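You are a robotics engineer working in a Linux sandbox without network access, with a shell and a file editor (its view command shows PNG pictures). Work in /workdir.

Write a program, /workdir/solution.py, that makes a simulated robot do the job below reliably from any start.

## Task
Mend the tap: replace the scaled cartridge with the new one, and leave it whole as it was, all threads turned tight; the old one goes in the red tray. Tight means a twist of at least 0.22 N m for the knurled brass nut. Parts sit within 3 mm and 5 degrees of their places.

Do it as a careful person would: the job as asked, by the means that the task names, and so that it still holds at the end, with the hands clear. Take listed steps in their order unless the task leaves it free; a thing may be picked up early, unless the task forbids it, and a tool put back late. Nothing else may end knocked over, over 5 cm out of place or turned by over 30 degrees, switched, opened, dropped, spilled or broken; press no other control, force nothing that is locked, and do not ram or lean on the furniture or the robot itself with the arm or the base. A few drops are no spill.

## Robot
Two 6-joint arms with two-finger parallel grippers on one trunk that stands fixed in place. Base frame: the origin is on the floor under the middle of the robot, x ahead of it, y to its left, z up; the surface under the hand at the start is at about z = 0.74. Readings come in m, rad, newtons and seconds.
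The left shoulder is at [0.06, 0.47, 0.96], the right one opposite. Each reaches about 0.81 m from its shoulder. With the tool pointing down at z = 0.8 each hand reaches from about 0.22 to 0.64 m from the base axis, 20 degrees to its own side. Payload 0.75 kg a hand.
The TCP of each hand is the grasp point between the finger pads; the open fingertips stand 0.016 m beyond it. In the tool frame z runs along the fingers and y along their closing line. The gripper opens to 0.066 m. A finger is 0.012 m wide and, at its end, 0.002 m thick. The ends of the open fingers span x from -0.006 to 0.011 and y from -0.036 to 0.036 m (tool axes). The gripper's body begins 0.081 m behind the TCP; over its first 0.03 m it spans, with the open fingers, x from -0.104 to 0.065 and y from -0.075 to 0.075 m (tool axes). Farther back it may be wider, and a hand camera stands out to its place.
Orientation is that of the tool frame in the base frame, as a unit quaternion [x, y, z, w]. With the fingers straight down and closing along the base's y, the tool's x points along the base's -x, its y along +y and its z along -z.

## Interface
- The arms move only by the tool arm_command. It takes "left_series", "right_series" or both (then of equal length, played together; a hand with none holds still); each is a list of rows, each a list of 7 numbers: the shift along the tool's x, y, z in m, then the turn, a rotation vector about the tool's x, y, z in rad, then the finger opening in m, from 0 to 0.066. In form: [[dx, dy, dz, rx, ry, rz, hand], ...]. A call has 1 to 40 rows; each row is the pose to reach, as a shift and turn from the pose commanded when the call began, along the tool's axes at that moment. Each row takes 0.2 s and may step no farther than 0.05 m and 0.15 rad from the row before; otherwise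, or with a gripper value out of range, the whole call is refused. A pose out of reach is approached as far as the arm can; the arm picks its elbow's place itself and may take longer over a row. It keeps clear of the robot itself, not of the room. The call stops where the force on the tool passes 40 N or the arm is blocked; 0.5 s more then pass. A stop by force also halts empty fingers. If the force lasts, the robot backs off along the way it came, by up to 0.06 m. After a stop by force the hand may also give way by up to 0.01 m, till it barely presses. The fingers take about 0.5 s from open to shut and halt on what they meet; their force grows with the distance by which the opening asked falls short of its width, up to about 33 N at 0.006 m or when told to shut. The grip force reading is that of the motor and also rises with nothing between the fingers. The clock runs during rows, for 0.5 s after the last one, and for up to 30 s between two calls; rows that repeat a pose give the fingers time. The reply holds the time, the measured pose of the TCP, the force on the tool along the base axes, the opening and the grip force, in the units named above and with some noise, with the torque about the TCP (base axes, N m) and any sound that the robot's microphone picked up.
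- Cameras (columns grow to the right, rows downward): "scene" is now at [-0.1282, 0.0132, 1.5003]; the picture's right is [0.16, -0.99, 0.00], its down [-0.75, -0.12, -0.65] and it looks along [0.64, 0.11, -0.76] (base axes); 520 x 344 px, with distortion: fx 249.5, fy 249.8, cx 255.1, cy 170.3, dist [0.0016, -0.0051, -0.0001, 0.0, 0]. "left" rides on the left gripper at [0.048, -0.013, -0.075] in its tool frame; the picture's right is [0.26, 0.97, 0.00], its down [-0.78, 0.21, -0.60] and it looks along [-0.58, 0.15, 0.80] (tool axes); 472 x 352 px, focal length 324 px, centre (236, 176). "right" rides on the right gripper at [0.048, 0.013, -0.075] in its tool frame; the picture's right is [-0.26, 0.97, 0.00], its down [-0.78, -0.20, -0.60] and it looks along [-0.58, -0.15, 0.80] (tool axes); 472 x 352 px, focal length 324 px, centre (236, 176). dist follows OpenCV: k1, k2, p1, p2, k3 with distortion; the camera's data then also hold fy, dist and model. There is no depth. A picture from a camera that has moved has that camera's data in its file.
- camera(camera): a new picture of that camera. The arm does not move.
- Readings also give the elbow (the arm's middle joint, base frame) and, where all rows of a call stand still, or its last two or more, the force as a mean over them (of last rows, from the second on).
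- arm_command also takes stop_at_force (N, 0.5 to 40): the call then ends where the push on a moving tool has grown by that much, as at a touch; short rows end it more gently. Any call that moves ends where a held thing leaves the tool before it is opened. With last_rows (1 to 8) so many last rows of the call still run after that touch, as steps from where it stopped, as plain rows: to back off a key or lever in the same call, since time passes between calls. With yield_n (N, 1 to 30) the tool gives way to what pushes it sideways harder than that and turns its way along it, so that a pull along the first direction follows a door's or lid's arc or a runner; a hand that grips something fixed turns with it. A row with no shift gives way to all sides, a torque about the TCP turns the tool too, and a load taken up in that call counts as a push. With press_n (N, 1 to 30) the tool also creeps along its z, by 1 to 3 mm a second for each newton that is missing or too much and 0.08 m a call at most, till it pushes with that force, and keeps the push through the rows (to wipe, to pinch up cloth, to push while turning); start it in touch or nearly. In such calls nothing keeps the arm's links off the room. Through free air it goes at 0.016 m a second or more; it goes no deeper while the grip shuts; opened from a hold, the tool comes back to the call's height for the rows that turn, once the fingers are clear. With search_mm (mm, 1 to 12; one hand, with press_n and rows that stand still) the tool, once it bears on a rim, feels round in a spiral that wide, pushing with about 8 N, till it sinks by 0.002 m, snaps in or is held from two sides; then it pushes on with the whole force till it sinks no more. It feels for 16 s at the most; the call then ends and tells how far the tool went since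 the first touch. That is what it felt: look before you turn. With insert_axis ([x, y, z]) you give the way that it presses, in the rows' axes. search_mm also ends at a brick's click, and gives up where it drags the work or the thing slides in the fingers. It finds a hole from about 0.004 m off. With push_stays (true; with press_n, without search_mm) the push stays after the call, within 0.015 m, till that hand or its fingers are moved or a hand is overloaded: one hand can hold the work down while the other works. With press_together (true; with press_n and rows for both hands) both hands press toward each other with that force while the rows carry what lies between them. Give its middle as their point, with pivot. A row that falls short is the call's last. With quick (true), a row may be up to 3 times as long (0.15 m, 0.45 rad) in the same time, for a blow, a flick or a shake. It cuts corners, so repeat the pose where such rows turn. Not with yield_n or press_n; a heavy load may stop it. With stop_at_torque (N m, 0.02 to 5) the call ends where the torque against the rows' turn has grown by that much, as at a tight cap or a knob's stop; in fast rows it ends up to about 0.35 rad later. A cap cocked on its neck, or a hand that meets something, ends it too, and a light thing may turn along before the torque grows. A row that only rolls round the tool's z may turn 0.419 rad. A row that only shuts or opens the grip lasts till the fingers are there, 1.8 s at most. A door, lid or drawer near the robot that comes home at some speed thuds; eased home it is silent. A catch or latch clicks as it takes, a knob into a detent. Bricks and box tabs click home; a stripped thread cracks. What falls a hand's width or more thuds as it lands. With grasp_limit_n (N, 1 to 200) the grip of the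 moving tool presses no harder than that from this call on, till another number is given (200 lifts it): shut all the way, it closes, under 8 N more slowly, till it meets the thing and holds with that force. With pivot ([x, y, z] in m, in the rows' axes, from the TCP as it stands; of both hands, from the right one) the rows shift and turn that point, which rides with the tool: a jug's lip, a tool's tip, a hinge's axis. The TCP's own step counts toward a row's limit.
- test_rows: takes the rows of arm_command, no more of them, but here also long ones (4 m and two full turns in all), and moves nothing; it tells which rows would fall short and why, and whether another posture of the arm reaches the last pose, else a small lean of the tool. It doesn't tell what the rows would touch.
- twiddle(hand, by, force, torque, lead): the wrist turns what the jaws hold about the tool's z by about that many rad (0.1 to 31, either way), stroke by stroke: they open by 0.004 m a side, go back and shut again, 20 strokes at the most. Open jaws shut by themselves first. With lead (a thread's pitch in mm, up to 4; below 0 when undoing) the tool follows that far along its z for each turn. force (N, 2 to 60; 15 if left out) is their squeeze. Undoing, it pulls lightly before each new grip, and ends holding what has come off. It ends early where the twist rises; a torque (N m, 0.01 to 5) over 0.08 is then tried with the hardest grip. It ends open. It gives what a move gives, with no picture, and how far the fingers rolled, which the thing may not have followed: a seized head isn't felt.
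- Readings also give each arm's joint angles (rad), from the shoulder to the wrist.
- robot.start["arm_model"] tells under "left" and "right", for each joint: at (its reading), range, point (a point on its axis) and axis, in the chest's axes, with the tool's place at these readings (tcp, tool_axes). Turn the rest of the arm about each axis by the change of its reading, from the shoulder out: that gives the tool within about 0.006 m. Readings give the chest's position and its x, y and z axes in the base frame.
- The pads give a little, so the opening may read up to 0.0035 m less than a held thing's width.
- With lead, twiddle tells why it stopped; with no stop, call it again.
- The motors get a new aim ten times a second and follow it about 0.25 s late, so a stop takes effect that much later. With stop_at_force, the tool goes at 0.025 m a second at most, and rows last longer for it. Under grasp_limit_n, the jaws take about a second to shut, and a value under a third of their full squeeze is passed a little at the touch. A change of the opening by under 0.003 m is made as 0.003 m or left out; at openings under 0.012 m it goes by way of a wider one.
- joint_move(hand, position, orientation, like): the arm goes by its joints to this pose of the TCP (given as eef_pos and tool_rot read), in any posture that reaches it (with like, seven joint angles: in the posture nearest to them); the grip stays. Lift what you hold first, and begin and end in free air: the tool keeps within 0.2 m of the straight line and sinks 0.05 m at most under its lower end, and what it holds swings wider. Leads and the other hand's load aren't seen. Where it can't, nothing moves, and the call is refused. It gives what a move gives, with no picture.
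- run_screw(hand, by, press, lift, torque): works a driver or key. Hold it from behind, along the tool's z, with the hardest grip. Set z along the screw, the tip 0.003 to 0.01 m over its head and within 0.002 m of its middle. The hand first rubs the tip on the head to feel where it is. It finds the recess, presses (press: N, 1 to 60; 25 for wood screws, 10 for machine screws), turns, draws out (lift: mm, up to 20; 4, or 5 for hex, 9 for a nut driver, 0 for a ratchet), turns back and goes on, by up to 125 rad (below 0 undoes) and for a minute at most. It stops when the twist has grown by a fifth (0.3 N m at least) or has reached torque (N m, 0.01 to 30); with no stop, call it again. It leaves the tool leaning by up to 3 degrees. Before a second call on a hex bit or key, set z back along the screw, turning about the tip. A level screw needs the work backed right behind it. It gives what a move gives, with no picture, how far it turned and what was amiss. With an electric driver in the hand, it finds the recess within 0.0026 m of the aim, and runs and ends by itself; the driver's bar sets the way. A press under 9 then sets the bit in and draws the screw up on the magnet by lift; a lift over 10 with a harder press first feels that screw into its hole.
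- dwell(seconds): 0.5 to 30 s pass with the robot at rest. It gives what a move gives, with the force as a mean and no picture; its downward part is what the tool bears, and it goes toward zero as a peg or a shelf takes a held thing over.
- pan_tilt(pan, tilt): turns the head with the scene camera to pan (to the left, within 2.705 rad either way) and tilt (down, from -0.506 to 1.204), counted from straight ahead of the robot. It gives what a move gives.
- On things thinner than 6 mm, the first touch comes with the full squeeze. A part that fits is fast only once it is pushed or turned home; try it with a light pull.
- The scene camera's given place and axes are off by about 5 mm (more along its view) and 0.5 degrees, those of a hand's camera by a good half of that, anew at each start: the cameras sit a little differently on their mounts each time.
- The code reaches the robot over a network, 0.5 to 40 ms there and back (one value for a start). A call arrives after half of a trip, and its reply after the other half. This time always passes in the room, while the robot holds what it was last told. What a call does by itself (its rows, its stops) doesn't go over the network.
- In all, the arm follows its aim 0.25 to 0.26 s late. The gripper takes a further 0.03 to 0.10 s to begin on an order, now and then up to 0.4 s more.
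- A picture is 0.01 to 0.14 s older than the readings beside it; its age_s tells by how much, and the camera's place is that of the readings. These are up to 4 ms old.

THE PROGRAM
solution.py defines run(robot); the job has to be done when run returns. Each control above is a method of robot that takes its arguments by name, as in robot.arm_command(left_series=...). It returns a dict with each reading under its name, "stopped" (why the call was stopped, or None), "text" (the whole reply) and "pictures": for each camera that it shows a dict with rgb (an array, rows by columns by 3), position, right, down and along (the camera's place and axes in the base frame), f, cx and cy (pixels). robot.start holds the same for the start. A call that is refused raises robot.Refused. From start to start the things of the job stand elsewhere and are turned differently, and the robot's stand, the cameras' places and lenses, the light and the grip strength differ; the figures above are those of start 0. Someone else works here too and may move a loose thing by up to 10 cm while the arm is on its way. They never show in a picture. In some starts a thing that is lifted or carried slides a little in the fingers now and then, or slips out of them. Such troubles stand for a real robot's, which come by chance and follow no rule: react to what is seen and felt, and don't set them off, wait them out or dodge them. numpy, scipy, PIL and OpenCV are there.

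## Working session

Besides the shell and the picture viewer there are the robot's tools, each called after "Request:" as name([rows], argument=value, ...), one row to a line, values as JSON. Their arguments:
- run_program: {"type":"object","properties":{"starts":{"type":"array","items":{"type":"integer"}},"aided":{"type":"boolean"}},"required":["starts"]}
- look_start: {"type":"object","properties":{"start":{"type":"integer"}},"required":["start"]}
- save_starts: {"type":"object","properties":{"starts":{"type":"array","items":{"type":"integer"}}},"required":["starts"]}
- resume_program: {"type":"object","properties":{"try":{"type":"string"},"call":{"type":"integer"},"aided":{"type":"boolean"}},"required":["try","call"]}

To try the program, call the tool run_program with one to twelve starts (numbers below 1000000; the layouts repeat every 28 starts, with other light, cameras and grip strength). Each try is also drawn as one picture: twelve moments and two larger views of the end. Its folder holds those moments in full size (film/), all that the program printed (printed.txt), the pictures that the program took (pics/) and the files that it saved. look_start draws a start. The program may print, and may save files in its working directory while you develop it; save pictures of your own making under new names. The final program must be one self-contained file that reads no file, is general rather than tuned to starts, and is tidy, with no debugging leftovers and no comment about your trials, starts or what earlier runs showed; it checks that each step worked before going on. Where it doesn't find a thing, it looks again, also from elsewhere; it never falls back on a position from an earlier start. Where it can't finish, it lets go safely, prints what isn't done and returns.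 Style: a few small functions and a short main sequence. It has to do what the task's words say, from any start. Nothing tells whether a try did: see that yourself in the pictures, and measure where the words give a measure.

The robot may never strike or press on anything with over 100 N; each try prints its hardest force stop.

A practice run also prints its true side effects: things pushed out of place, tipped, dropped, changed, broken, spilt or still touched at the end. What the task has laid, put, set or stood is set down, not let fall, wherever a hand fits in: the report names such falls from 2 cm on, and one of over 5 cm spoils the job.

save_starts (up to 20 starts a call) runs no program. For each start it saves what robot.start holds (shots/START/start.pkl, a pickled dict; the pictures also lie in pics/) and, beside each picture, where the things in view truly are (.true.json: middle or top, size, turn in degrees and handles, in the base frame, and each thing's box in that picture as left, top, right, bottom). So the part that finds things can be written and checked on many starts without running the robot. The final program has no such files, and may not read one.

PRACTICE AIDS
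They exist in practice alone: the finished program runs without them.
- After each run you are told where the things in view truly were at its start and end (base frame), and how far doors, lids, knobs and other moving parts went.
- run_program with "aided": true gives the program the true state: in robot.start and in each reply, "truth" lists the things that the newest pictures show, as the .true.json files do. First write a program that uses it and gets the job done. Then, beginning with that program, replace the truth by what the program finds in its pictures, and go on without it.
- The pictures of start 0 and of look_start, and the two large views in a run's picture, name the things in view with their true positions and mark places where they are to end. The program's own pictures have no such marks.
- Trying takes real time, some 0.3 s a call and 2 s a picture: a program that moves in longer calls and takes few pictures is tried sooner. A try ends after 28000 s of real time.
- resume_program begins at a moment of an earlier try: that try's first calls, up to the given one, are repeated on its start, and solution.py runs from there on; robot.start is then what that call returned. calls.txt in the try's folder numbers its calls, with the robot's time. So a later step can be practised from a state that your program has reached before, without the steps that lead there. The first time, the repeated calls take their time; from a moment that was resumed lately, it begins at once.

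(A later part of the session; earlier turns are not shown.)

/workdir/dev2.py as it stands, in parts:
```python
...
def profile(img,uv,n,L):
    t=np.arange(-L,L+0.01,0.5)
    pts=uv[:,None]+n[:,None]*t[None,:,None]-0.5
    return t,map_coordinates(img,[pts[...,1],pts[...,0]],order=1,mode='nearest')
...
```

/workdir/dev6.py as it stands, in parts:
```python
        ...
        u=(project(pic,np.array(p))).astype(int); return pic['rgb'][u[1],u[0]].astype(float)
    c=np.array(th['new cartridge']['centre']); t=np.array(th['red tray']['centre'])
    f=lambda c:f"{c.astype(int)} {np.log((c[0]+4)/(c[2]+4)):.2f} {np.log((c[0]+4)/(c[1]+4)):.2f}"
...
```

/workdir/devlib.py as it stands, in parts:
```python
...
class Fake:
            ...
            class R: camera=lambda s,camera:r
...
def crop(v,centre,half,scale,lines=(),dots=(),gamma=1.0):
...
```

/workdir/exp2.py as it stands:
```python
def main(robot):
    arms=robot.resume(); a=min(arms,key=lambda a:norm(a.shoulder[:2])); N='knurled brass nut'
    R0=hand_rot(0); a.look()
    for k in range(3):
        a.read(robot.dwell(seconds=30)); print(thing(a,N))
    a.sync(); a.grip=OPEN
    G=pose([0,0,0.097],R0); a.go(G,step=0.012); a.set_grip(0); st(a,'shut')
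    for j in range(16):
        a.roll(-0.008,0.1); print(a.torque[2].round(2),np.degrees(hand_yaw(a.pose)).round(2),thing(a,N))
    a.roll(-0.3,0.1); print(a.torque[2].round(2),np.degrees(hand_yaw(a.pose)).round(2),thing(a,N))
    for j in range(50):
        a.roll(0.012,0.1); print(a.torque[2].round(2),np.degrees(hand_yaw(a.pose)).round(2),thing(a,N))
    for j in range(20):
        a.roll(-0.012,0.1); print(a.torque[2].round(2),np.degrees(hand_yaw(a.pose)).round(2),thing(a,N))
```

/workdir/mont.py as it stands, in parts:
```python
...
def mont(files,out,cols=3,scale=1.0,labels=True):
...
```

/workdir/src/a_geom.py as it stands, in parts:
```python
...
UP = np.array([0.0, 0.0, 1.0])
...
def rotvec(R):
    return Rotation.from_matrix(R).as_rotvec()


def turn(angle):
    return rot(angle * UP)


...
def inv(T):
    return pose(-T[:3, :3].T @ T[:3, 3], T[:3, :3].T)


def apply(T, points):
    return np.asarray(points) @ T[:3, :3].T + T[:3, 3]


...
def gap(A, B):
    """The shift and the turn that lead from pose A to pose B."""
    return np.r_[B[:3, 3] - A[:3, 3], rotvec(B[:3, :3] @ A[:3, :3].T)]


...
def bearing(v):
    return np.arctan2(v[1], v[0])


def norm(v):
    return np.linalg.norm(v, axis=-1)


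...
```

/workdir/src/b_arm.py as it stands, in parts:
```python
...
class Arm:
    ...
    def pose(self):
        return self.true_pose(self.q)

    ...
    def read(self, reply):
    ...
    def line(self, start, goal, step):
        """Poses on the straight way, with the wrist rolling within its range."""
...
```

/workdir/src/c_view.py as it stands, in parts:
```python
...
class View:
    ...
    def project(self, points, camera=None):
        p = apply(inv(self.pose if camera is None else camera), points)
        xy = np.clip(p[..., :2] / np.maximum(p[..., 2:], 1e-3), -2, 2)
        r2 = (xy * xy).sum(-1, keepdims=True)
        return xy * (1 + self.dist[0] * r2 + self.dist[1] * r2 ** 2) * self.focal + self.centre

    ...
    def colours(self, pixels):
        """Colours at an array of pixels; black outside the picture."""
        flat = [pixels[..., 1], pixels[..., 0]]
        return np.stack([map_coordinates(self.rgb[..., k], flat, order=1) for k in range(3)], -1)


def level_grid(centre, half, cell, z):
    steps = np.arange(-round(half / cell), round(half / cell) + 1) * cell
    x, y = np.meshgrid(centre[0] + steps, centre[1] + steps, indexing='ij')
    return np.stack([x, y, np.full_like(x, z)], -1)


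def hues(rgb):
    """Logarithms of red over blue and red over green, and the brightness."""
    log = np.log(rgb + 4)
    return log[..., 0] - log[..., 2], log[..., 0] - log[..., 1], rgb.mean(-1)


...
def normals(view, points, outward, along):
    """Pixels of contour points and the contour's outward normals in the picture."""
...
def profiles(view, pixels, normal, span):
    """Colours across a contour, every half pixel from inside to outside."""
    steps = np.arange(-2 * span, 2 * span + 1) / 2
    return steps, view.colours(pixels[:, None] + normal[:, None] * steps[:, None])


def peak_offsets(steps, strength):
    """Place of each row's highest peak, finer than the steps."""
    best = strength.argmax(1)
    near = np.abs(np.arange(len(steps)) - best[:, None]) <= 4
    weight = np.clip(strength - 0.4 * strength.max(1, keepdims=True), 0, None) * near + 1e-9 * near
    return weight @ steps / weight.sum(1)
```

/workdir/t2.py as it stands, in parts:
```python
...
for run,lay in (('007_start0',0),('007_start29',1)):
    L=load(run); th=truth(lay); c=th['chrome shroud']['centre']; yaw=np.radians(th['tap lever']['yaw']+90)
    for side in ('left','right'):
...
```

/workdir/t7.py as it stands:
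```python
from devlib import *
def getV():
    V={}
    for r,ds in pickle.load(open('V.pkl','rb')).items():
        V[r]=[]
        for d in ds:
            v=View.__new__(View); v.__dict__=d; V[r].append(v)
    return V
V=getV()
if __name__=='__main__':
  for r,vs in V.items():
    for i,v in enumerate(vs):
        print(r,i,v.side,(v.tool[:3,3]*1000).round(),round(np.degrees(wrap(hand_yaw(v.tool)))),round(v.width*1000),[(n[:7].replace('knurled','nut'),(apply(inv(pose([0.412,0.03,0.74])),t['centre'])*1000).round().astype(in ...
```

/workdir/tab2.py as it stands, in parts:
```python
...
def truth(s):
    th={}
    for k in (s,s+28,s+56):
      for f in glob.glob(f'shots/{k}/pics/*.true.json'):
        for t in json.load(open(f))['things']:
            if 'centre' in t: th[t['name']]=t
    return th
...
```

View /workdir/v/a.png

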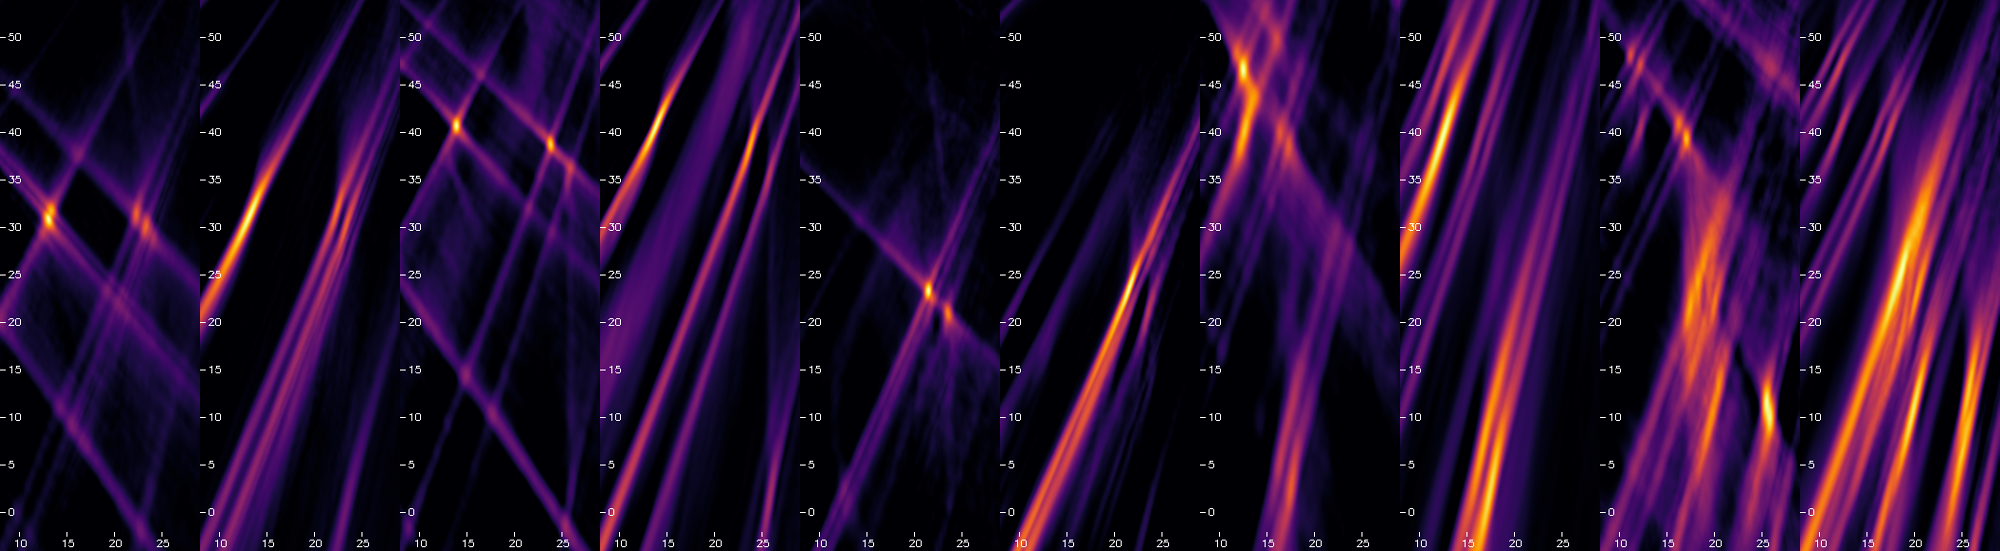

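```bash
cd /workdir && export OMP_NUM_THREADS=1 && cat > src/e_parts.py <<'E'
# ---------------------------------------------------------------- the parts and their pose in a picture

class Part:
    """A turned part. Its frame is at its foot and lines up with the tap's frame when it is seated.

    Sizes are given in mm: rings as (radius, height) from the foot up, rods as pairs of ends,
    spots as a point, a radius and 1 for red or -1 for blue.
    """

    def __init__(self, name, seat, grip, width, rings, colour, rods=(), spots=(), stem=()):
        self.name, self.colour = name, colour
        self.seat, self.grip, self.width = pose(seat / 1000 * UP), grip / 1000, width / 1000
        self.profile = np.array([*rings, *stem]) / 1000
        self.radius, self.height = self.profile.max(0)
        self.spots = [(np.array(point) / 1000, size / 1000, sign) for point, size, sign in spots]
        edges = [(turn(a) @ [r, 0, z], turn(a)[:, 1]) for r, z in rings for a in np.arange(40) * np.pi / 20]
        self.round = len(edges)
        for p, q in np.array(rods):
            edges += [(p + t * (q - p), (q - p) / norm(q - p)) for t in np.linspace(0.15, 0.85, 4 + int(norm(q - p) / 5))]
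        self.points, self.along = np.moveaxis(np.array(edges), 1, 0) / [[[1000]], [[1]]]
        self.pose = self.seat

    def sees(self, eye, points):
        """Which of the part's points it does not itself hide from an eye in its frame."""
        ray = points[:, None] + (eye - points)[:, None] / norm(eye - points)[:, None, None] * SIGHT[:, None]
        radius = np.interp(ray[..., 2], self.profile[:, 1], self.profile[:, 0], left=0, right=0)
        return (norm(ray[..., :2]) > radius - 0.0001).all(1)

    def edges(self, eye, count=None):
        seen = self.sees(eye, self.points[:count])
        return self.points[:count][seen], self.along[:count][seen]


def cartridge(name, colour, rings):
    top = [turn(k * np.pi / 2) @ [4.4, 4.4, 67.7] for k in range(5)]
    rods = [*zip(top, top[1:]), *[(p, p * [1, 1, 0.72]) for p in top[:4]]]
    rings = [(17.2, 0), *rings, (17.3, 38.8), (16.3, 40), (12.3, 40.01), (12.3, 47), (11.3, 48)]
    return Part(name, 60, 61, 7.8, rings, colour, rods, [((-19.3, 0, 17), 3, 1)], [(4.4, 48.01), (4.4, 68)])


def make_parts():
    handle = [((-24, y, 23.5), (-90, y, 25)) for y in (-11.5, 11.5)] + [((-92, -11, 25), (-92, 11, 25))]
    dots = [((-11.4, 4, 23), 2.4, 1), ((-11.4, -4, 23), 2.4, -1)]
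    return (Part('lever', 113, 13, 46.8, [(23.5, 0), (23.5, 20.8), (21.5, 23)], is_steel, handle, dots),
            Part('shroud', 70, 24, 51, [(25.8, 0), (26, 36.5), (24, 39), (14, 41)], is_steel),
            Part('nut', 72.5, 18, 45.6, [(22.6, 0), (23, 30), (22, 31), (13, 31.01)], is_brass),
            cartridge('old cartridge', is_steel, []),
            cartridge('new cartridge', is_blue, [(17.3, 9)]))


SIGHT = np.geomspace(0.0007, 0.08, 16)


def is_brass(rgb):
    warm, red, bright = hues(rgb)
    return (warm - red > 0.3) & (red < 0.5) & (bright > 20)


def is_steel(rgb):
    warm, red, bright = hues(rgb)
    return (warm > -0.05) & (warm - red < 0.35) & (red < 0.25)


def edge_field(view, blur):
    """Per pixel, how clear an edge is, and twice the angle of its normal, as a complex number."""
    log = cv2.GaussianBlur(np.log(view.rgb + 20), (0, 0), 0.8)
    slope = cv2.Sobel(log, -1, 1, 0, scale=1 / 8) + 1j * cv2.Sobel(log, -1, 0, 1, scale=1 / 8)
    field = (slope * slope).sum(-1)
    field /= np.abs(field) + 0.03 ** 2
    return cv2.GaussianBlur(field.real, (0, 0), blur) + 1j * cv2.GaussianBlur(field.imag, (0, 0), blur)


def edge_scores(view, field, edges, poses):
    """For each pose, the mean strength of the picture's edges along those of the model."""
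    points, along = (np.einsum('nij,mj->nmi', poses[:, :3, :3], e) for e in edges)
    points += poses[:, None, :3, 3]
    pixels = view.project(points)
    way = (view.project(points + 1e-4 * along) - pixels) @ [1, 1j] + 1e-12
    column, row = np.moveaxis(np.round(pixels).astype(int), -1, 0)
    inside = (row >= 0) & (row < field.shape[0]) & (column >= 0) & (column < field.shape[1])
    return (-(field[row * inside, column * inside] * np.conj(way) / way).real * inside).mean(1)


def nudged(guess, frame, steps):
    """Copies of a pose, each shifted and turned by one row of steps along the axes of a frame."""
    moves = np.tile(np.eye(4), (len(steps), 1, 1))
    moves[:, :3, :3], moves[:, :3, 3] = Rotation.from_rotvec(steps[:, 3:]).as_matrix(), steps[:, :3]
    return frame @ moves @ inv(frame) @ guess


def tints(view, points, sign):
    """How red (sign 1) or blue (-1) the picture is at some points."""
    log = np.log(view.colours(view.project(points)) + 20)
    return log[..., 1 - sign] - log[..., 1]


def measure(view, part, T, span):
    """Model points, with the pixels and normals of the edges and spots that the picture shows near them."""
    eye = apply(inv(T), view.pose[:3, 3])
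    points, along = part.edges(eye)
    pixels, normal = normals(view, apply(T, points), UP, along @ T[:3, :3].T)
    steps, rgb = profiles(view, pixels, normal, span + 1)
    log = np.log(rgb + 20)
    strength = norm(log[:, 4:] - log[:, :-4]) * (rgb.max(-1).min(1) > 0)[:, None]
    found = pixels + normal * peak_offsets(steps[2:-2], strength * (1 - 0.5 * (steps[2:-2] / span) ** 2))[:, None]
    seen = strength.max(1) > 0.1
    rows = list(zip(points[seen], found[seen], normal[seen]))
    for point, size, sign in part.spots:
        patch = apply(T, point) + level_grid((0, 0), 1.6 * size, size / 8, 0) @ view.pose[:3, :3].T
        tint = tints(view, patch, sign)
        weight = np.clip(tint - (tint.max() + np.percentile(tint, 30)) / 2, 0, None)
        if tint.max() > 0.3 and part.sees(eye, point[None])[0]:
            middle = (view.project(patch) * weight[..., None]).sum((0, 1)) / weight.sum()
            rows += [(point, middle, n) for n in 2 * np.eye(2)]
    return [np.array([row[k] for row in rows]).reshape(-1, n) for k, n in enumerate((3, 2, 2))]


def refine(view, part, guess, frame, spread, x):
    """The pose that fits best near the step x from the guess, and the share of the outline that is seen there."""
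    def misfit(x):
        T = nudged(guess, frame, x[None])[0]
        return np.r_[x / spread, ((view.project(apply(T, points)) - pixels) * normal).sum(1)]

    for span in (3, 2, 2):
        points, pixels, normal = measure(view, part, nudged(guess, frame, x[None])[0], span)
        x = least_squares(misfit, x, x_scale=spread, loss='soft_l1', f_scale=0.4, max_nfev=6).x
    T = nudged(guess, frame, x[None])[0]
    return T, edge_scores(view, edge_field(view, 0.5), part.edges(apply(inv(T), view.pose[:3, 3])), T[None])[0]


def fit_part(view, part, guess, frame, spread):
    """Search round a guessed pose, as far as the spread along the frame's axes. Gives the pose and a score."""
    random = np.random.default_rng(0)
    edges = part.edges(apply(inv(guess), view.pose[:3, 3]))
    steps = np.zeros((1, 6))
    for blur, share, keep in ((3, 1, 24), (1.6, 0.25, 8), (0.8, 0.08, 1)):
        steps = np.repeat(steps, 1200 // len(steps), 0) + share * random.uniform(-1, 1, (1200, 6)) * spread
        scores = edge_scores(view, edge_field(view, blur), edges, nudged(guess, frame, steps))
        steps = steps[np.argsort(-scores)[:keep]]
    return refine(view, part, guess, frame, np.array(spread), steps[0])
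E
cat > t10.py <<'E'
from t7 import *
import time
parts=dict(zip(('tap lever','chrome shroud','knurled brass nut','scaled cartridge','new cartridge'),make_parts()))
def true_pose(t,tap=pose([0.412,0.03,0.74])):
    c=apply(inv(tap),t['centre']); R=turn(np.radians(t['yaw']+90)-bearing(tap[:3,0]))
    off={'tap lever':[-0.034,0,0.0125],'chrome shroud':[0,0,0.0205],'knurled brass nut':[0,0,0.0155]}.get(t['name'],[-0.0015,0,0.034])
    return pose(c-R@off,R)
def overlay(v,part,T,txt='',size=330):
    pts,_=part.edges(apply(inv(T),v.pose[:3,3])); c=apply(T,[0,0,part.height*0.6])
    half=max(40,int(324*0.042/norm(c-v.pose[:3,3])))*(1.8 if part.name=='lever' else 1)
    im=crop(v,c,half,size/2/half,[apply(T,pts)]+[apply(T,[s[0]]) for s in part.spots],gamma=0.8)
    cv2.putText(im,txt,(2,12),0,0.42,(0,255,255),1); return im[:size,:size]
SETS={'tap lever':[('012',0),('012',1),('012',4),('013',2),('021',10),('021',11),('021',12),('021',13),('021',14),('021',15),('021',16),('021',19)],
'chrome shroud':[('013',3),('013',4),('013',6)]+[('021',i) for i in (0,1,2,3,4,5,6,7,9)],
'knurled brass nut':[('016',0),('016',1),('016',2),('016',3)]+[('020',i) for i in (0,1,2,3,4,6,7,8)],
'scaled cartridge':[('016',i) for i in (4,5,6,8,9,11)],
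'new cartridge':[('019',i) for i in (0,1,2,3,5,6,7,8,9,11,12,14)]}
if __name__=='__main__':
  for name,S in SETS.items():
    ims=[]; part=parts[name]
    for r,i in S:
        v=V[r][i]; T0=true_pose(v.truth[name]); t=time.time()
        held=abs(v.width-part.width)<0.003
        if held: T,q=fit_part(v,part,T0,v.tool,[0.006,0.0015,0.006,0.01,0.15,0.05])
        else: T,q=fit_part(v,part,T0,T0,[0.006,0.006,0.004,0.005,0.005,0.1])
        g=gap(T0,T); print(name,r,i,'held' if held else '',(g[:3]*1000).round(1),np.degrees(g[3:]).round(1),round(q,2),round(time.time()-t,2))
        ims.append(overlay(v,part,T,f'{r} {i} {q:.2f}'))
    mont(ims,f'v/fit_{part.name[:3]}.png',6,1)
E
python3 t10.py
```

```text
tap lever 012 0  [-0.8 -0.4  2.4] [-0.1 -0.1  3.2] 0.42 0.48
tap lever 012 1  [-0.8 -0.8  1.3] [0.  0.3 5.9] 0.49 0.43
tap lever 012 4 held [-1.4 -0.6  1.1] [ 0.   0.6 -0.9] 0.5 0.43
tap lever 013 2  [-0.4  1.5  3.3] [-0.   0.   0.5] 0.43 0.44
tap lever 021 10  [ 0.9 -2.4 -2.8] [-3.6 -0.1  0.6] 0.63 0.45
tap lever 021 11  [ 0.6 -1.7 -1.3] [-4.1 -0.  -0.4] 0.66 0.46
tap lever 021 12  [-1.2 -3.4  2.3] [-3.1 -0.  -0. ] 0.65 0.45
tap lever 021 13  [0.4 1.2 3.6] [-0.   0.   0.5] 0.43 0.45
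tap lever 021 14  [0.4 0.9 0.7] [ 0.   0.1 -0.6] 0.5 0.43
tap lever 021 15 held [ 0.6  1.2 -0.2] [ 0.2 -0.  -2. ] 0.48 0.45
tap lever 021 16 held [-0.1 -0.4  1.2] [-0.4 -0.   0.5] 0.48 0.46
tap lever 021 19  [-1.  -0.5  2.7] [-0.   0.1  3.7] 0.46 0.44
chrome shroud 013 3  [-1.3 -0.   0.2] [-0.   0.4  0. ] 0.84 0.45
chrome shroud 013 4  [-1.5 -0.9 -0.3] [ 0.   0.2 -2. ] 0.76 0.41
chrome shroud 013 6 held [-0.8 -0.9 -0.5] [-0.4  0.1  0.1] 0.79 0.43
chrome shroud 021 0  [ 1.1  0.  -0.9] [-0.3  0.  -0.1] 0.85 0.42
chrome shroud 021 1  [-1.1 -0.3 -0.9] [-0.1 -0.2 -0.1] 0.86 0.42
chrome shroud 021 2  [-1.9 -2.7  0.1] [ 0.2 -0.1 -0.1] 0.87 0.43
chrome shroud 021 3  [-1.5 -1.9 -0.2] [-0.   0.4 -0. ] 0.87 0.42
chrome shroud 021 4  [-1.2 -2.3 -1.4] [0. 0. 0.] 0.87 0.4
chrome shroud 021 5 held [-0.8 -2.4 -1.5] [-0.  -0.2  0.1] 0.84 0.4
chrome shroud 021 6 held [-0.2 -0.6 -1. ] [0.3 0.1 0.1] 0.72 0.41
chrome shroud 021 7 held [-0.5 -0.3 -1. ] [-0.1 -0.2  0.1] 0.73 0.4
chrome shroud 021 9  [-1.2 -0.2  0.4] [-0.1  0.6  0.1] 0.85 0.44
knurled brass nut 016 0 held [ 1.1 -1.6 -0.7] [ 0.3  0.3 -0.1] 0.83 0.42
knurled brass nut 016 1 held [-1.1 -1.3 -3.3] [0.1 0.7 0. ] 0.9 0.43
knurled brass nut 016 2 held [-1.6 -0.8 -3.6] [-0.1  0.6  0. ] 0.9 0.42
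knurled brass nut 016 3  [-2.3 -0.3 -1.3] [-0.   0.3  0. ] 0.93 0.44
knurled brass nut 020 0  [-1.1  1.9 -2.1] [0. 0. 0.] 0.95 0.44
knurled brass nut 020 1  [-2.6 -0.1 -2.4] [-0.1  0.1 -0. ] 0.94 0.43
knurled brass nut 020 2  [-1.5 -2.7 -1.1] [0.4 0.  0. ] 0.94 0.44
knurled brass nut 020 3  [-1.8 -0.7 -2. ] [-0.1  0.5  0.1] 0.91 0.42
knurled brass nut 020 4  [-1.4 -0.9 -3.2] [ 0.   0.5 -0. ] 0.93 0.42
knurled brass nut 020 6 held [ 1.1 -2.   0.1] [-1.2  0.2  0. ] 0.83 0.43
knurled brass nut 020 7 held [ 1.5 -2.6 -0.4] [-1.8 -0.  -0.1] 0.86 0.44
knurled brass nut 020 8  [-1.7 -0.3  2.3] [-0.1  0.7 -0. ] 0.85 0.42
scaled cartridge 016 4  [-0.7 -0.1  1.7] [ 0.2 -1.1  2.8] 0.63 0.71
scaled cartridge 016 5  [-0.8 -0.4  0.3] [ 0.1 -0.5 -0.3] 0.63 0.62
scaled cartridge 016 6  [-0.5 -0.8 -1.2] [ 0.  -0.5 -0.3] 0.67 0.57
scaled cartridge 016 8 held [ 1.4 -0.2 -2.4] [-0.1 -2.  -0.5] 0.49 0.59
scaled cartridge 016 9 held [-1.4 -0.8 -1.4] [ 0.4  0.1 -5.6] 0.48 0.63
scaled cartridge 016 11  [-1.3 -0.2  2.7] [ 0.4 -0.5  0.7] 0.67 0.7
new cartridge 019 0  [ 3.1 -1.3  3.8] [-0.   2.   0.6] 0.84 0.71
new cartridge 019 1  [2.9 0.4 1.7] [-0.2  0.3 -4.5] 0.6 0.7
new cartridge 019 2  [0.9 1.1 3.1] [-2.   0.4  3. ] 0.77 0.7
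new cartridge 019 3  [-0.5 -0.2  2. ] [-1.  -0.9 -3.8] 0.7 0.69
new cartridge 019 5  [-1.  -3.1  3.4] [ 1.2 -0.9 -2.5] 0.77 0.73
new cartridge 019 6  [ 0.1 -3.4  3.2] [1.3 0.3 3.1] 0.82 0.68
new cartridge 019 7  [ 2.9 -1.6  5.8] [-0.3  0.5  1.8] 0.83 0.73
new cartridge 019 8  [ 2.1 -2.   2.3] [-0.3  0.8  1.2] 0.77 0.7
new cartridge 019 9  [ 1.4 -2.1  0. ] [-0.2  0.8  0.3] 0.79 0.69
new cartridge 019 11 held [ 1.9 -1.5 -0.8] [ 0.1  1.  -0.3] 0.53 0.7
new cartridge 019 12 held [-0.1  0.2 -2.1] [ 0.1 -0.6  0.2] 0.53 0.69
new cartridge 019 14  [-1.2  0.6  0.8] [0.7 0.4 1.1] 0.74 0.73
```

View /workdir/v/fit_lev.png

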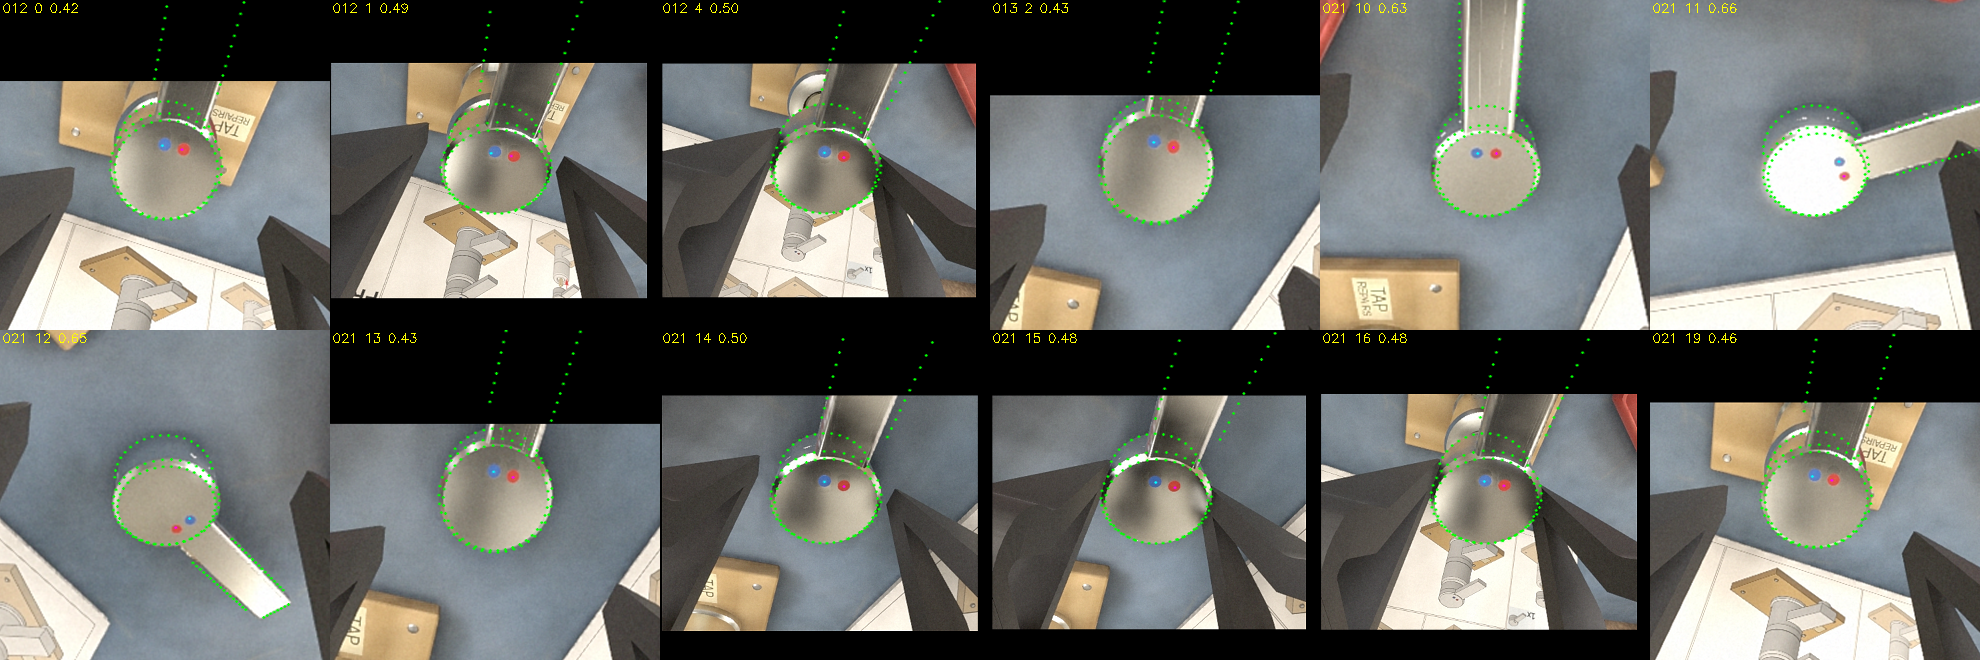

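View /workdir/v/fit_new.png

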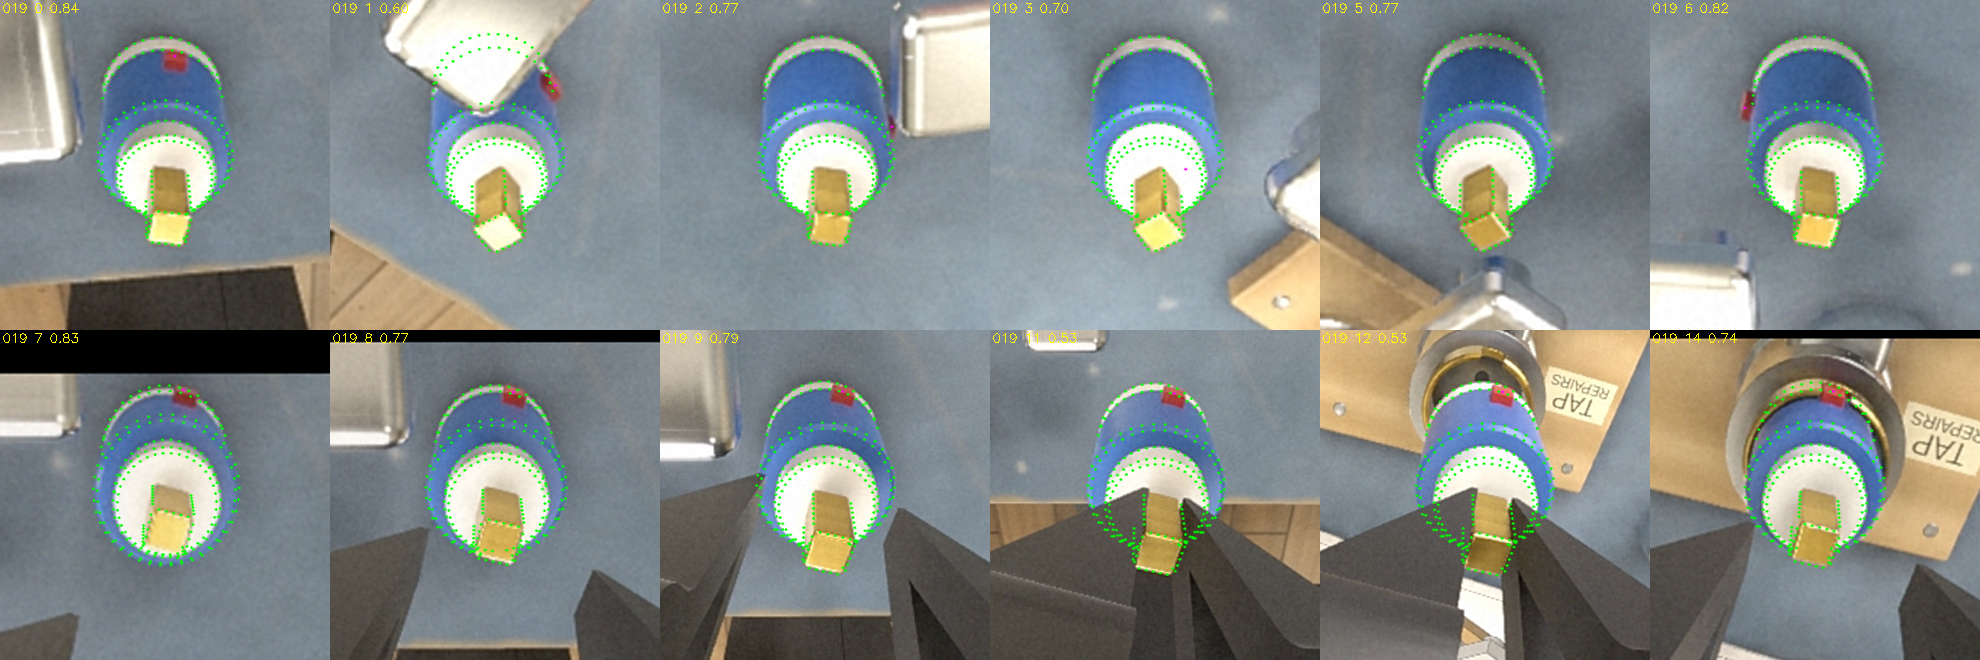

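```bash
cd /workdir && export OMP_NUM_THREADS=1 && python3 - <<'E'
import re
s=open('src/e_parts.py').read()
s=s.replace("""    log = np.log(rgb + 20)
    strength = norm(log[:, 4:] - log[:, :-4]) * (rgb.max(-1).min(1) > 0)[:, None]
""","""    strength = norm(rgb[:, 3:] - rgb[:, :-3]) / (rgb.mean((1, 2))[:, None] + 20) * (rgb.max(-1).min(1) > 0)[:, None]
    steps = (steps[3:] + steps[:-3]) / 2
""").replace("peak_offsets(steps[2:-2], strength * (1 - 0.5 * (steps[2:-2] / span) ** 2))","peak_offsets(steps, strength * (1 - 0.4 * (steps / span) ** 2))")
open('src/e_parts.py','w').write(s)
s=open('src/c_view.py').read()
s=s.replace("near = np.abs(np.arange(len(steps)) - best[:, None]) <= 4","near = np.abs(np.arange(len(steps)) - best[:, None]) <= 3")
open('src/c_view.py','w').write(s)
E
cat > t11.py <<'E'
from t10 import *
part=parts['tap lever']
ims=[]
for r,i in (('021',10),('021',11),('021',12)):
    v=V[r][i]; T0=true_pose(v.truth['tap lever']); T,q=fit_part(v,part,T0,T0,[0.006,0.006,0.001,0.001,0.001,0.05])
    g=level_grid((-0.035,0),0.065,0.0002,0.0235)[:,200:-200]
    im=v.colours(v.project(apply(T,g)))[...,::-1].astype(np.uint8).copy()
    for y in range(-20,21,5): cv2.line(im,(125+y*5,0),(125+y*5,6),(0,255,0))
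    for x in range(-100,31,10): cv2.putText(im,str(x),(8,(x+100)*5+4),0,0.35,(0,255,0),1); cv2.line(im,(0,(x+100)*5),(6,(x+100)*5),(0,255,0))
    ims.append(im)
for r,i in (('021',14),('012',4)):
    v=V[r][i]; T0=true_pose(v.truth['tap lever']); T,q=fit_part(v,part,T0,T0,[0.006,0.006,0.001,0.001,0.001,0.02])
    im=v.colours(v.project(apply(T,g)))[...,::-1].astype(np.uint8).copy()
    for y in range(-20,21,5): cv2.line(im,(125+y*5,0),(125+y*5,6),(0,255,0))
    ims.append(im)
mont(ims,'v/a.png',5,1.3)
E
python3 t11.py
```

```text
(no output)
```

View /workdir/v/a.png

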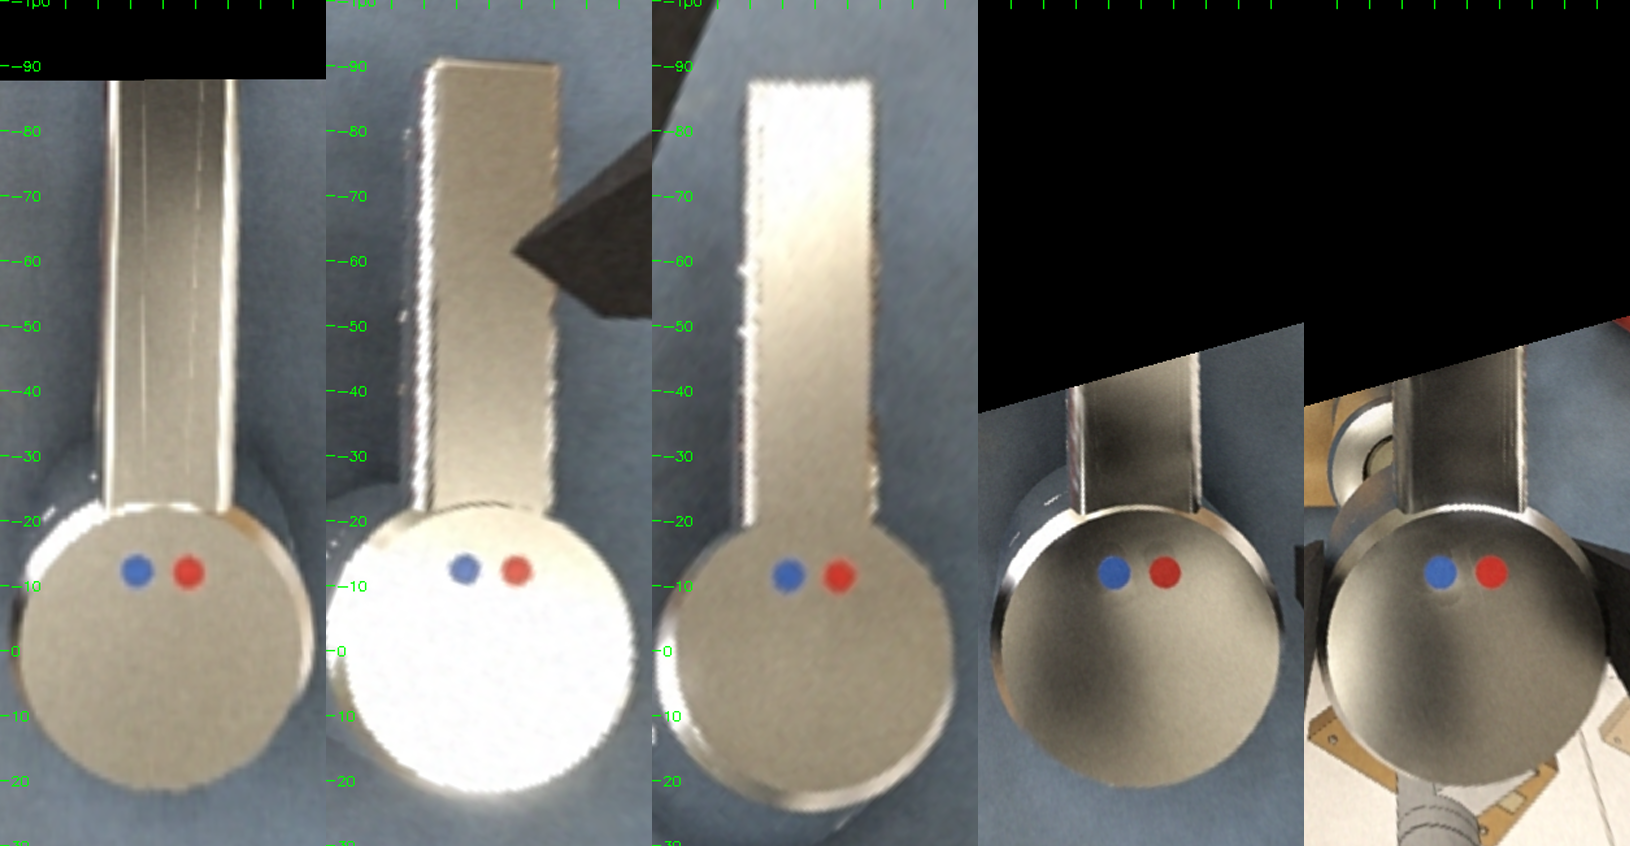

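```bash
cd /workdir && export OMP_NUM_THREADS=1 && cat > t12.py <<'E'
from t10 import *
def lever(p):
    handle=[((-26,y,p[6]),(-89,y,p[7])) for y in (-p[5],p[5])]+[((p[8],-9,p[7]),(p[8],9,p[7]))]
    return Part('lever',113,13,46.8,[(p[0],0),(p[1],p[2]),(p[3],p[4])],is_steel,handle,[((p[9],p[10],p[11]),2.4,1),((p[9],-p[10],p[11]),2.4,-1)])
def shroud(p): return Part('shroud',70,24,51,[(p[0],0),(p[1],p[2]),(p[3],p[4]),(p[5],p[6])],is_steel)
def nut(p): return Part('nut',72.5,18,45.6,[(p[0],0),(p[1],p[2]),(p[3],p[4]),(p[5],p[4]+0.01)],is_brass)
def cart(p):
    top=[turn(k*np.pi/2)@[p[9],p[9],p[10]] for k in range(5)]
    rods=[*zip(top,top[1:]),*[(q,q*[1,1,0.72]) for q in top[:4]]]
    rings=[(p[0],0),(p[1],p[2]),(p[1],p[3]),(p[4],p[5]),(p[6],p[5]+0.01),(p[6],p[7]),(p[8],p[7]+1)]
    return Part('c',60,61,7.8,rings,is_blue,rods,[((p[11],0,p[12]),3,1)],[(4.4,p[7]+1.01),(4.4,68)])
M={'tap lever':(lever,[23.5,23.5,20.8,21.5,23,9.7,21,22,-91,-12,4,23.3]),'chrome shroud':(shroud,[25.8,26,36.5,24,39,14,41]),'knurled brass nut':(nut,[22.6,23,30,22,31,13]),
'new cartridge':(cart,[17.2,17.3,9,38.8,16.3,40,12.3,47,11.3,4.4,67.7,-19.3,17])}
for name,(mk,p0) in M.items():
    p0=np.array(p0,float); p=p0.copy(); vs=[V[r][i] for r,i in SETS[name]]
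    T0=[true_pose(v.truth[name]) for v in vs]; held=[abs(v.width-parts[name].width)<0.003 for v in vs]
    sp=[np.array([.002,.002,.0015,.005,.02 if h else .003,.03]) for h in held]; sp=[s if h else s*[1,1,1,.6,1,1] for s,h in zip(sp,held)]
    Ts=[fit_part(v,mk(p),T,T,[0.005,0.005,0.002,.003,.003,0.03])[0] for v,T in zip(vs,T0)]
    X=np.array([np.r_[(inv(a)@b)[:3,3],rotvec((inv(a)@b)[:3,:3])] for a,b in zip(T0,Ts)])
    for it in range(5):
        part=mk(p); allp=lambda part:np.r_[part.points,np.array([s[0] for s in part.spots]).reshape(-1,3)]
        A=allp(part); dA=np.stack([(allp(mk(p+0.01*e))-A)/0.01 for e in np.eye(len(p))],-1)
        meas=[]
        for v,T,x in zip(vs,T0,X):
            pts,pix,nrm=measure(v,part,nudged(T,T,x[None])[0],2); idx=norm(pts[:,None]-A).argmin(1); meas.append((idx,pix,nrm))
        def res(u):
            dp=u[:len(p)]; B=A+dA@dp; out=[(p+dp-p0)/0.5]
            for v,T,x,s,(idx,pix,nrm) in zip(vs,T0,u[len(p):].reshape(-1,6),sp,meas):
                out+=[x/s,((v.project(apply(nudged(T,T,x[None])[0],B[idx]))-pix)*nrm).sum(1)]
            return np.concatenate(out)
        u=least_squares(res,np.r_[np.zeros(len(p)),X.ravel()],x_scale=np.r_[np.ones(len(p)),np.ravel(sp)],loss='soft_l1',f_scale=0.3,max_nfev=8).x
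        p=p+u[:len(p)]; X=u[len(p):].reshape(-1,6)
    print(name,p.round(2),np.median(abs(res(np.r_[0*p,X.ravel()]))))
    for (r,i),T,x,v in zip(SETS[name],T0,X,vs):
        g=gap(T,nudged(T,T,x[None])[0]); print('   ',r,i,round(norm(v.pose[:3,3]-T[:3,3]),2),(g[:3]*1000).round(1),np.degrees(g[3:]).round(1))
E
python3 t12.py
```

```text
tap lever [ 24.02  23.86  20.72  21.92  23.3   10.15  21.01  21.98 -90.22 -12.12   4.    23.32] 0.2470882314537365
    012 0 0.16 [0.  0.  0.3] [-0.   0.   0.5]
    012 1 0.11 [ 0.  -0.5 -0.2] [0.1 0.5 0.8]
    012 4 0.11 [-0.3 -0.3 -0.6] [0.  0.2 1.2]
    013 2 0.2 [-0.1  0.4  0.1] [ 0.  -0.   0.3]
    021 10 0.22 [ 0.5 -0.  -1.3] [-0.  -0.  -0.4]
    021 11 0.22 [-0.8 -0.3  0. ] [ 0.  -0.1  0.4]
    021 12 0.22 [-0.2 -0.8 -0. ] [0.  0.  0.6]
    021 13 0.19 [0.7 0.1 0.3] [ 0.  -0.   0.4]
    021 14 0.11 [ 0.7 -0.  -0.9] [ 0.1  0.  -0.5]
    021 15 0.11 [ 0.9  0.4 -1.7] [ 0.4  0.  -0.1]
    021 16 0.11 [0.1 0.  0.1] [-0.   1.2  0.7]
    021 19 0.15 [-0.  -0.2  0.4] [ 0.  -0.   1.8]
chrome shroud [26.31 26.06 33.92 24.21 37.87 14.16 39.88] 0.1594395954354972
    013 3 0.21 [-0.6  0.1  0.5] [ 0.  0. -0.]
    013 4 0.13 [-0.6 -0.7 -0.4] [-0.   0.2  0. ]
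    013 6 0.13 [-0.4 -0.6 -0. ] [-0.2  0.1  0. ]
    021 0 0.22 [ 0.8 -0.4 -0.5] [-0.   0.1  0. ]
    021 1 0.21 [-0.4 -1.  -1. ] [-0. -0.  0.]
    021 2 0.22 [-1.1 -2.3  0.1] [0.1 0.  0. ]
    021 3 0.19 [-0.8 -1.7 -0.1] [ 0.  0. -0.]
    021 4 0.12 [-0.7 -2.2 -0.9] [ 0.  0. -0.]
    021 5 0.12 [-0.6 -2.3 -0.9] [ 0.   0.1 -0. ]
    021 6 0.12 [ 0.2 -0.5 -0.5] [ 0.1  0.2 -0. ]
    021 7 0.12 [-0.1 -0.1 -0.3] [-0.  -0.2 -0. ]
    021 9 0.2 [-0.4  0.   0.5] [ 0.  0. -0.]
knurled brass nut [22.84 22.91 29.29 22.03 30.5  12.9 ] 0.2584501394786952
    016 0 0.11 [ 1.1 -1.5 -0.2] [0.4 0.2 0. ]
    016 1 0.11 [-1.  -1.3 -2.6] [-0.   0.6 -0. ]
    016 2 0.11 [-1.4 -0.8 -3. ] [-0.   0.2  0. ]
    016 3 0.19 [-2.3 -0.3 -0.5] [0. 0. 0.]
    020 0 0.22 [-1.2  2.2 -1. ] [-0.  0.  0.]
    020 1 0.22 [-3.1 -0.1 -1.1] [-0.  0. -0.]
    020 2 0.22 [-1.6 -2.9 -0.4] [0.2 0.  0. ]
    020 3 0.17 [-1.7 -0.7 -1.2] [ 0.  0. -0.]
    020 4 0.12 [-1.3 -0.9 -2.5] [ 0.1  0.  -0. ]
    020 6 0.12 [ 1.  -1.9  0.6] [-1.1  0.3 -0. ]
    020 7 0.12 [ 1.4 -2.4 -0. ] [-1.6  0.  -0. ]
    020 8 0.19 [-1.4 -0.2  2.8] [-0.   0.2 -0. ]
new cartridge [ 17.39  17.45   7.95  37.82  17.41  37.98  12.28  45.04  12.67   4.18  66.19 -18.5   17.12] 0.2378391300679981
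    019 0 0.23 [ 1.5 -1.2  0.3] [-0.1  0.1  0.4]
    019 1 0.23 [ 1.3 -1.2 -0.6] [ 0.1 -0.  -0.1]
    019 2 0.23 [ 1.  -0.5 -0.2] [-0.   0.1  1.3]
    019 3 0.23 [ 0.4 -1.2 -0.2] [-0.   0.  -1.7]
    019 5 0.23 [ 0.1 -2.1  0.8] [ 0.   0.2 -1. ]
    019 6 0.23 [ 0.1 -2.   0.8] [-0.1  0.4  0.7]
    019 7 0.24 [ 1.2 -1.7 -0.1] [-0.1  0.1  0. ]
    019 8 0.19 [ 1.1 -1.9 -1. ] [-0.1  0.  -0.3]
    019 9 0.16 [ 1.  -2.1 -1. ] [-0.2  0.   0. ]
    019 11 0.16 [ 1.7 -1.5 -0.8] [ 0.1  0.4 -0.8]
    019 12 0.15 [ 0.1  0.3 -1.7] [ 0.1 -0.2 -0.4]
    019 14 0.19 [-0.9  0.5 -1.4] [0.1 1.5 1.1]
```

```bash
cd /workdir && export OMP_NUM_THREADS=1 && cat > t13.py <<'E'
from t10 import *
L=[]
def seg(p,q): return np.linspace(p,q,30)
x0,x1,w,z0,z1=-0.025,-0.106,0.015,0.052,0.066
L=[np.r_[seg([x0,w,z0],[x1,w,z1]),seg([x0,-w,z0],[x1,-w,z1]),seg([x1,w,z1],[x1,-w,z1])]]
mont([crop(V[r][i],[-0.07,0,0.06],120,2.0,L) for r,i in (('019',0),('019',2),('019',4),('019',6),('016',13),('016',17),('021',1),('019',5))],'v/a.png',4,1)
E
python3 t13.py; grep -n "left the tool" runs/016_start0/printed.txt | cut -c150-; grep -n "force on the tool changed" runs/016_start0/printed.txt | cut -c130-
```

```text
topped in row 3 (left hand): the held thing left the tool; the commanded pose is now the measured one
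] [-0.4 -0.2  0.3] stopped in row 9 (left hand): the force on the tool changed by as much as was asked; the commanded pose now lies on the row's line, as far along as the tool got
 [ 0.3 -0.1 -0. ] stopped in row 3 (left hand): the force on the tool changed by as much as was asked; the commanded pose now lies on the row's line, as far along as the tool got
```

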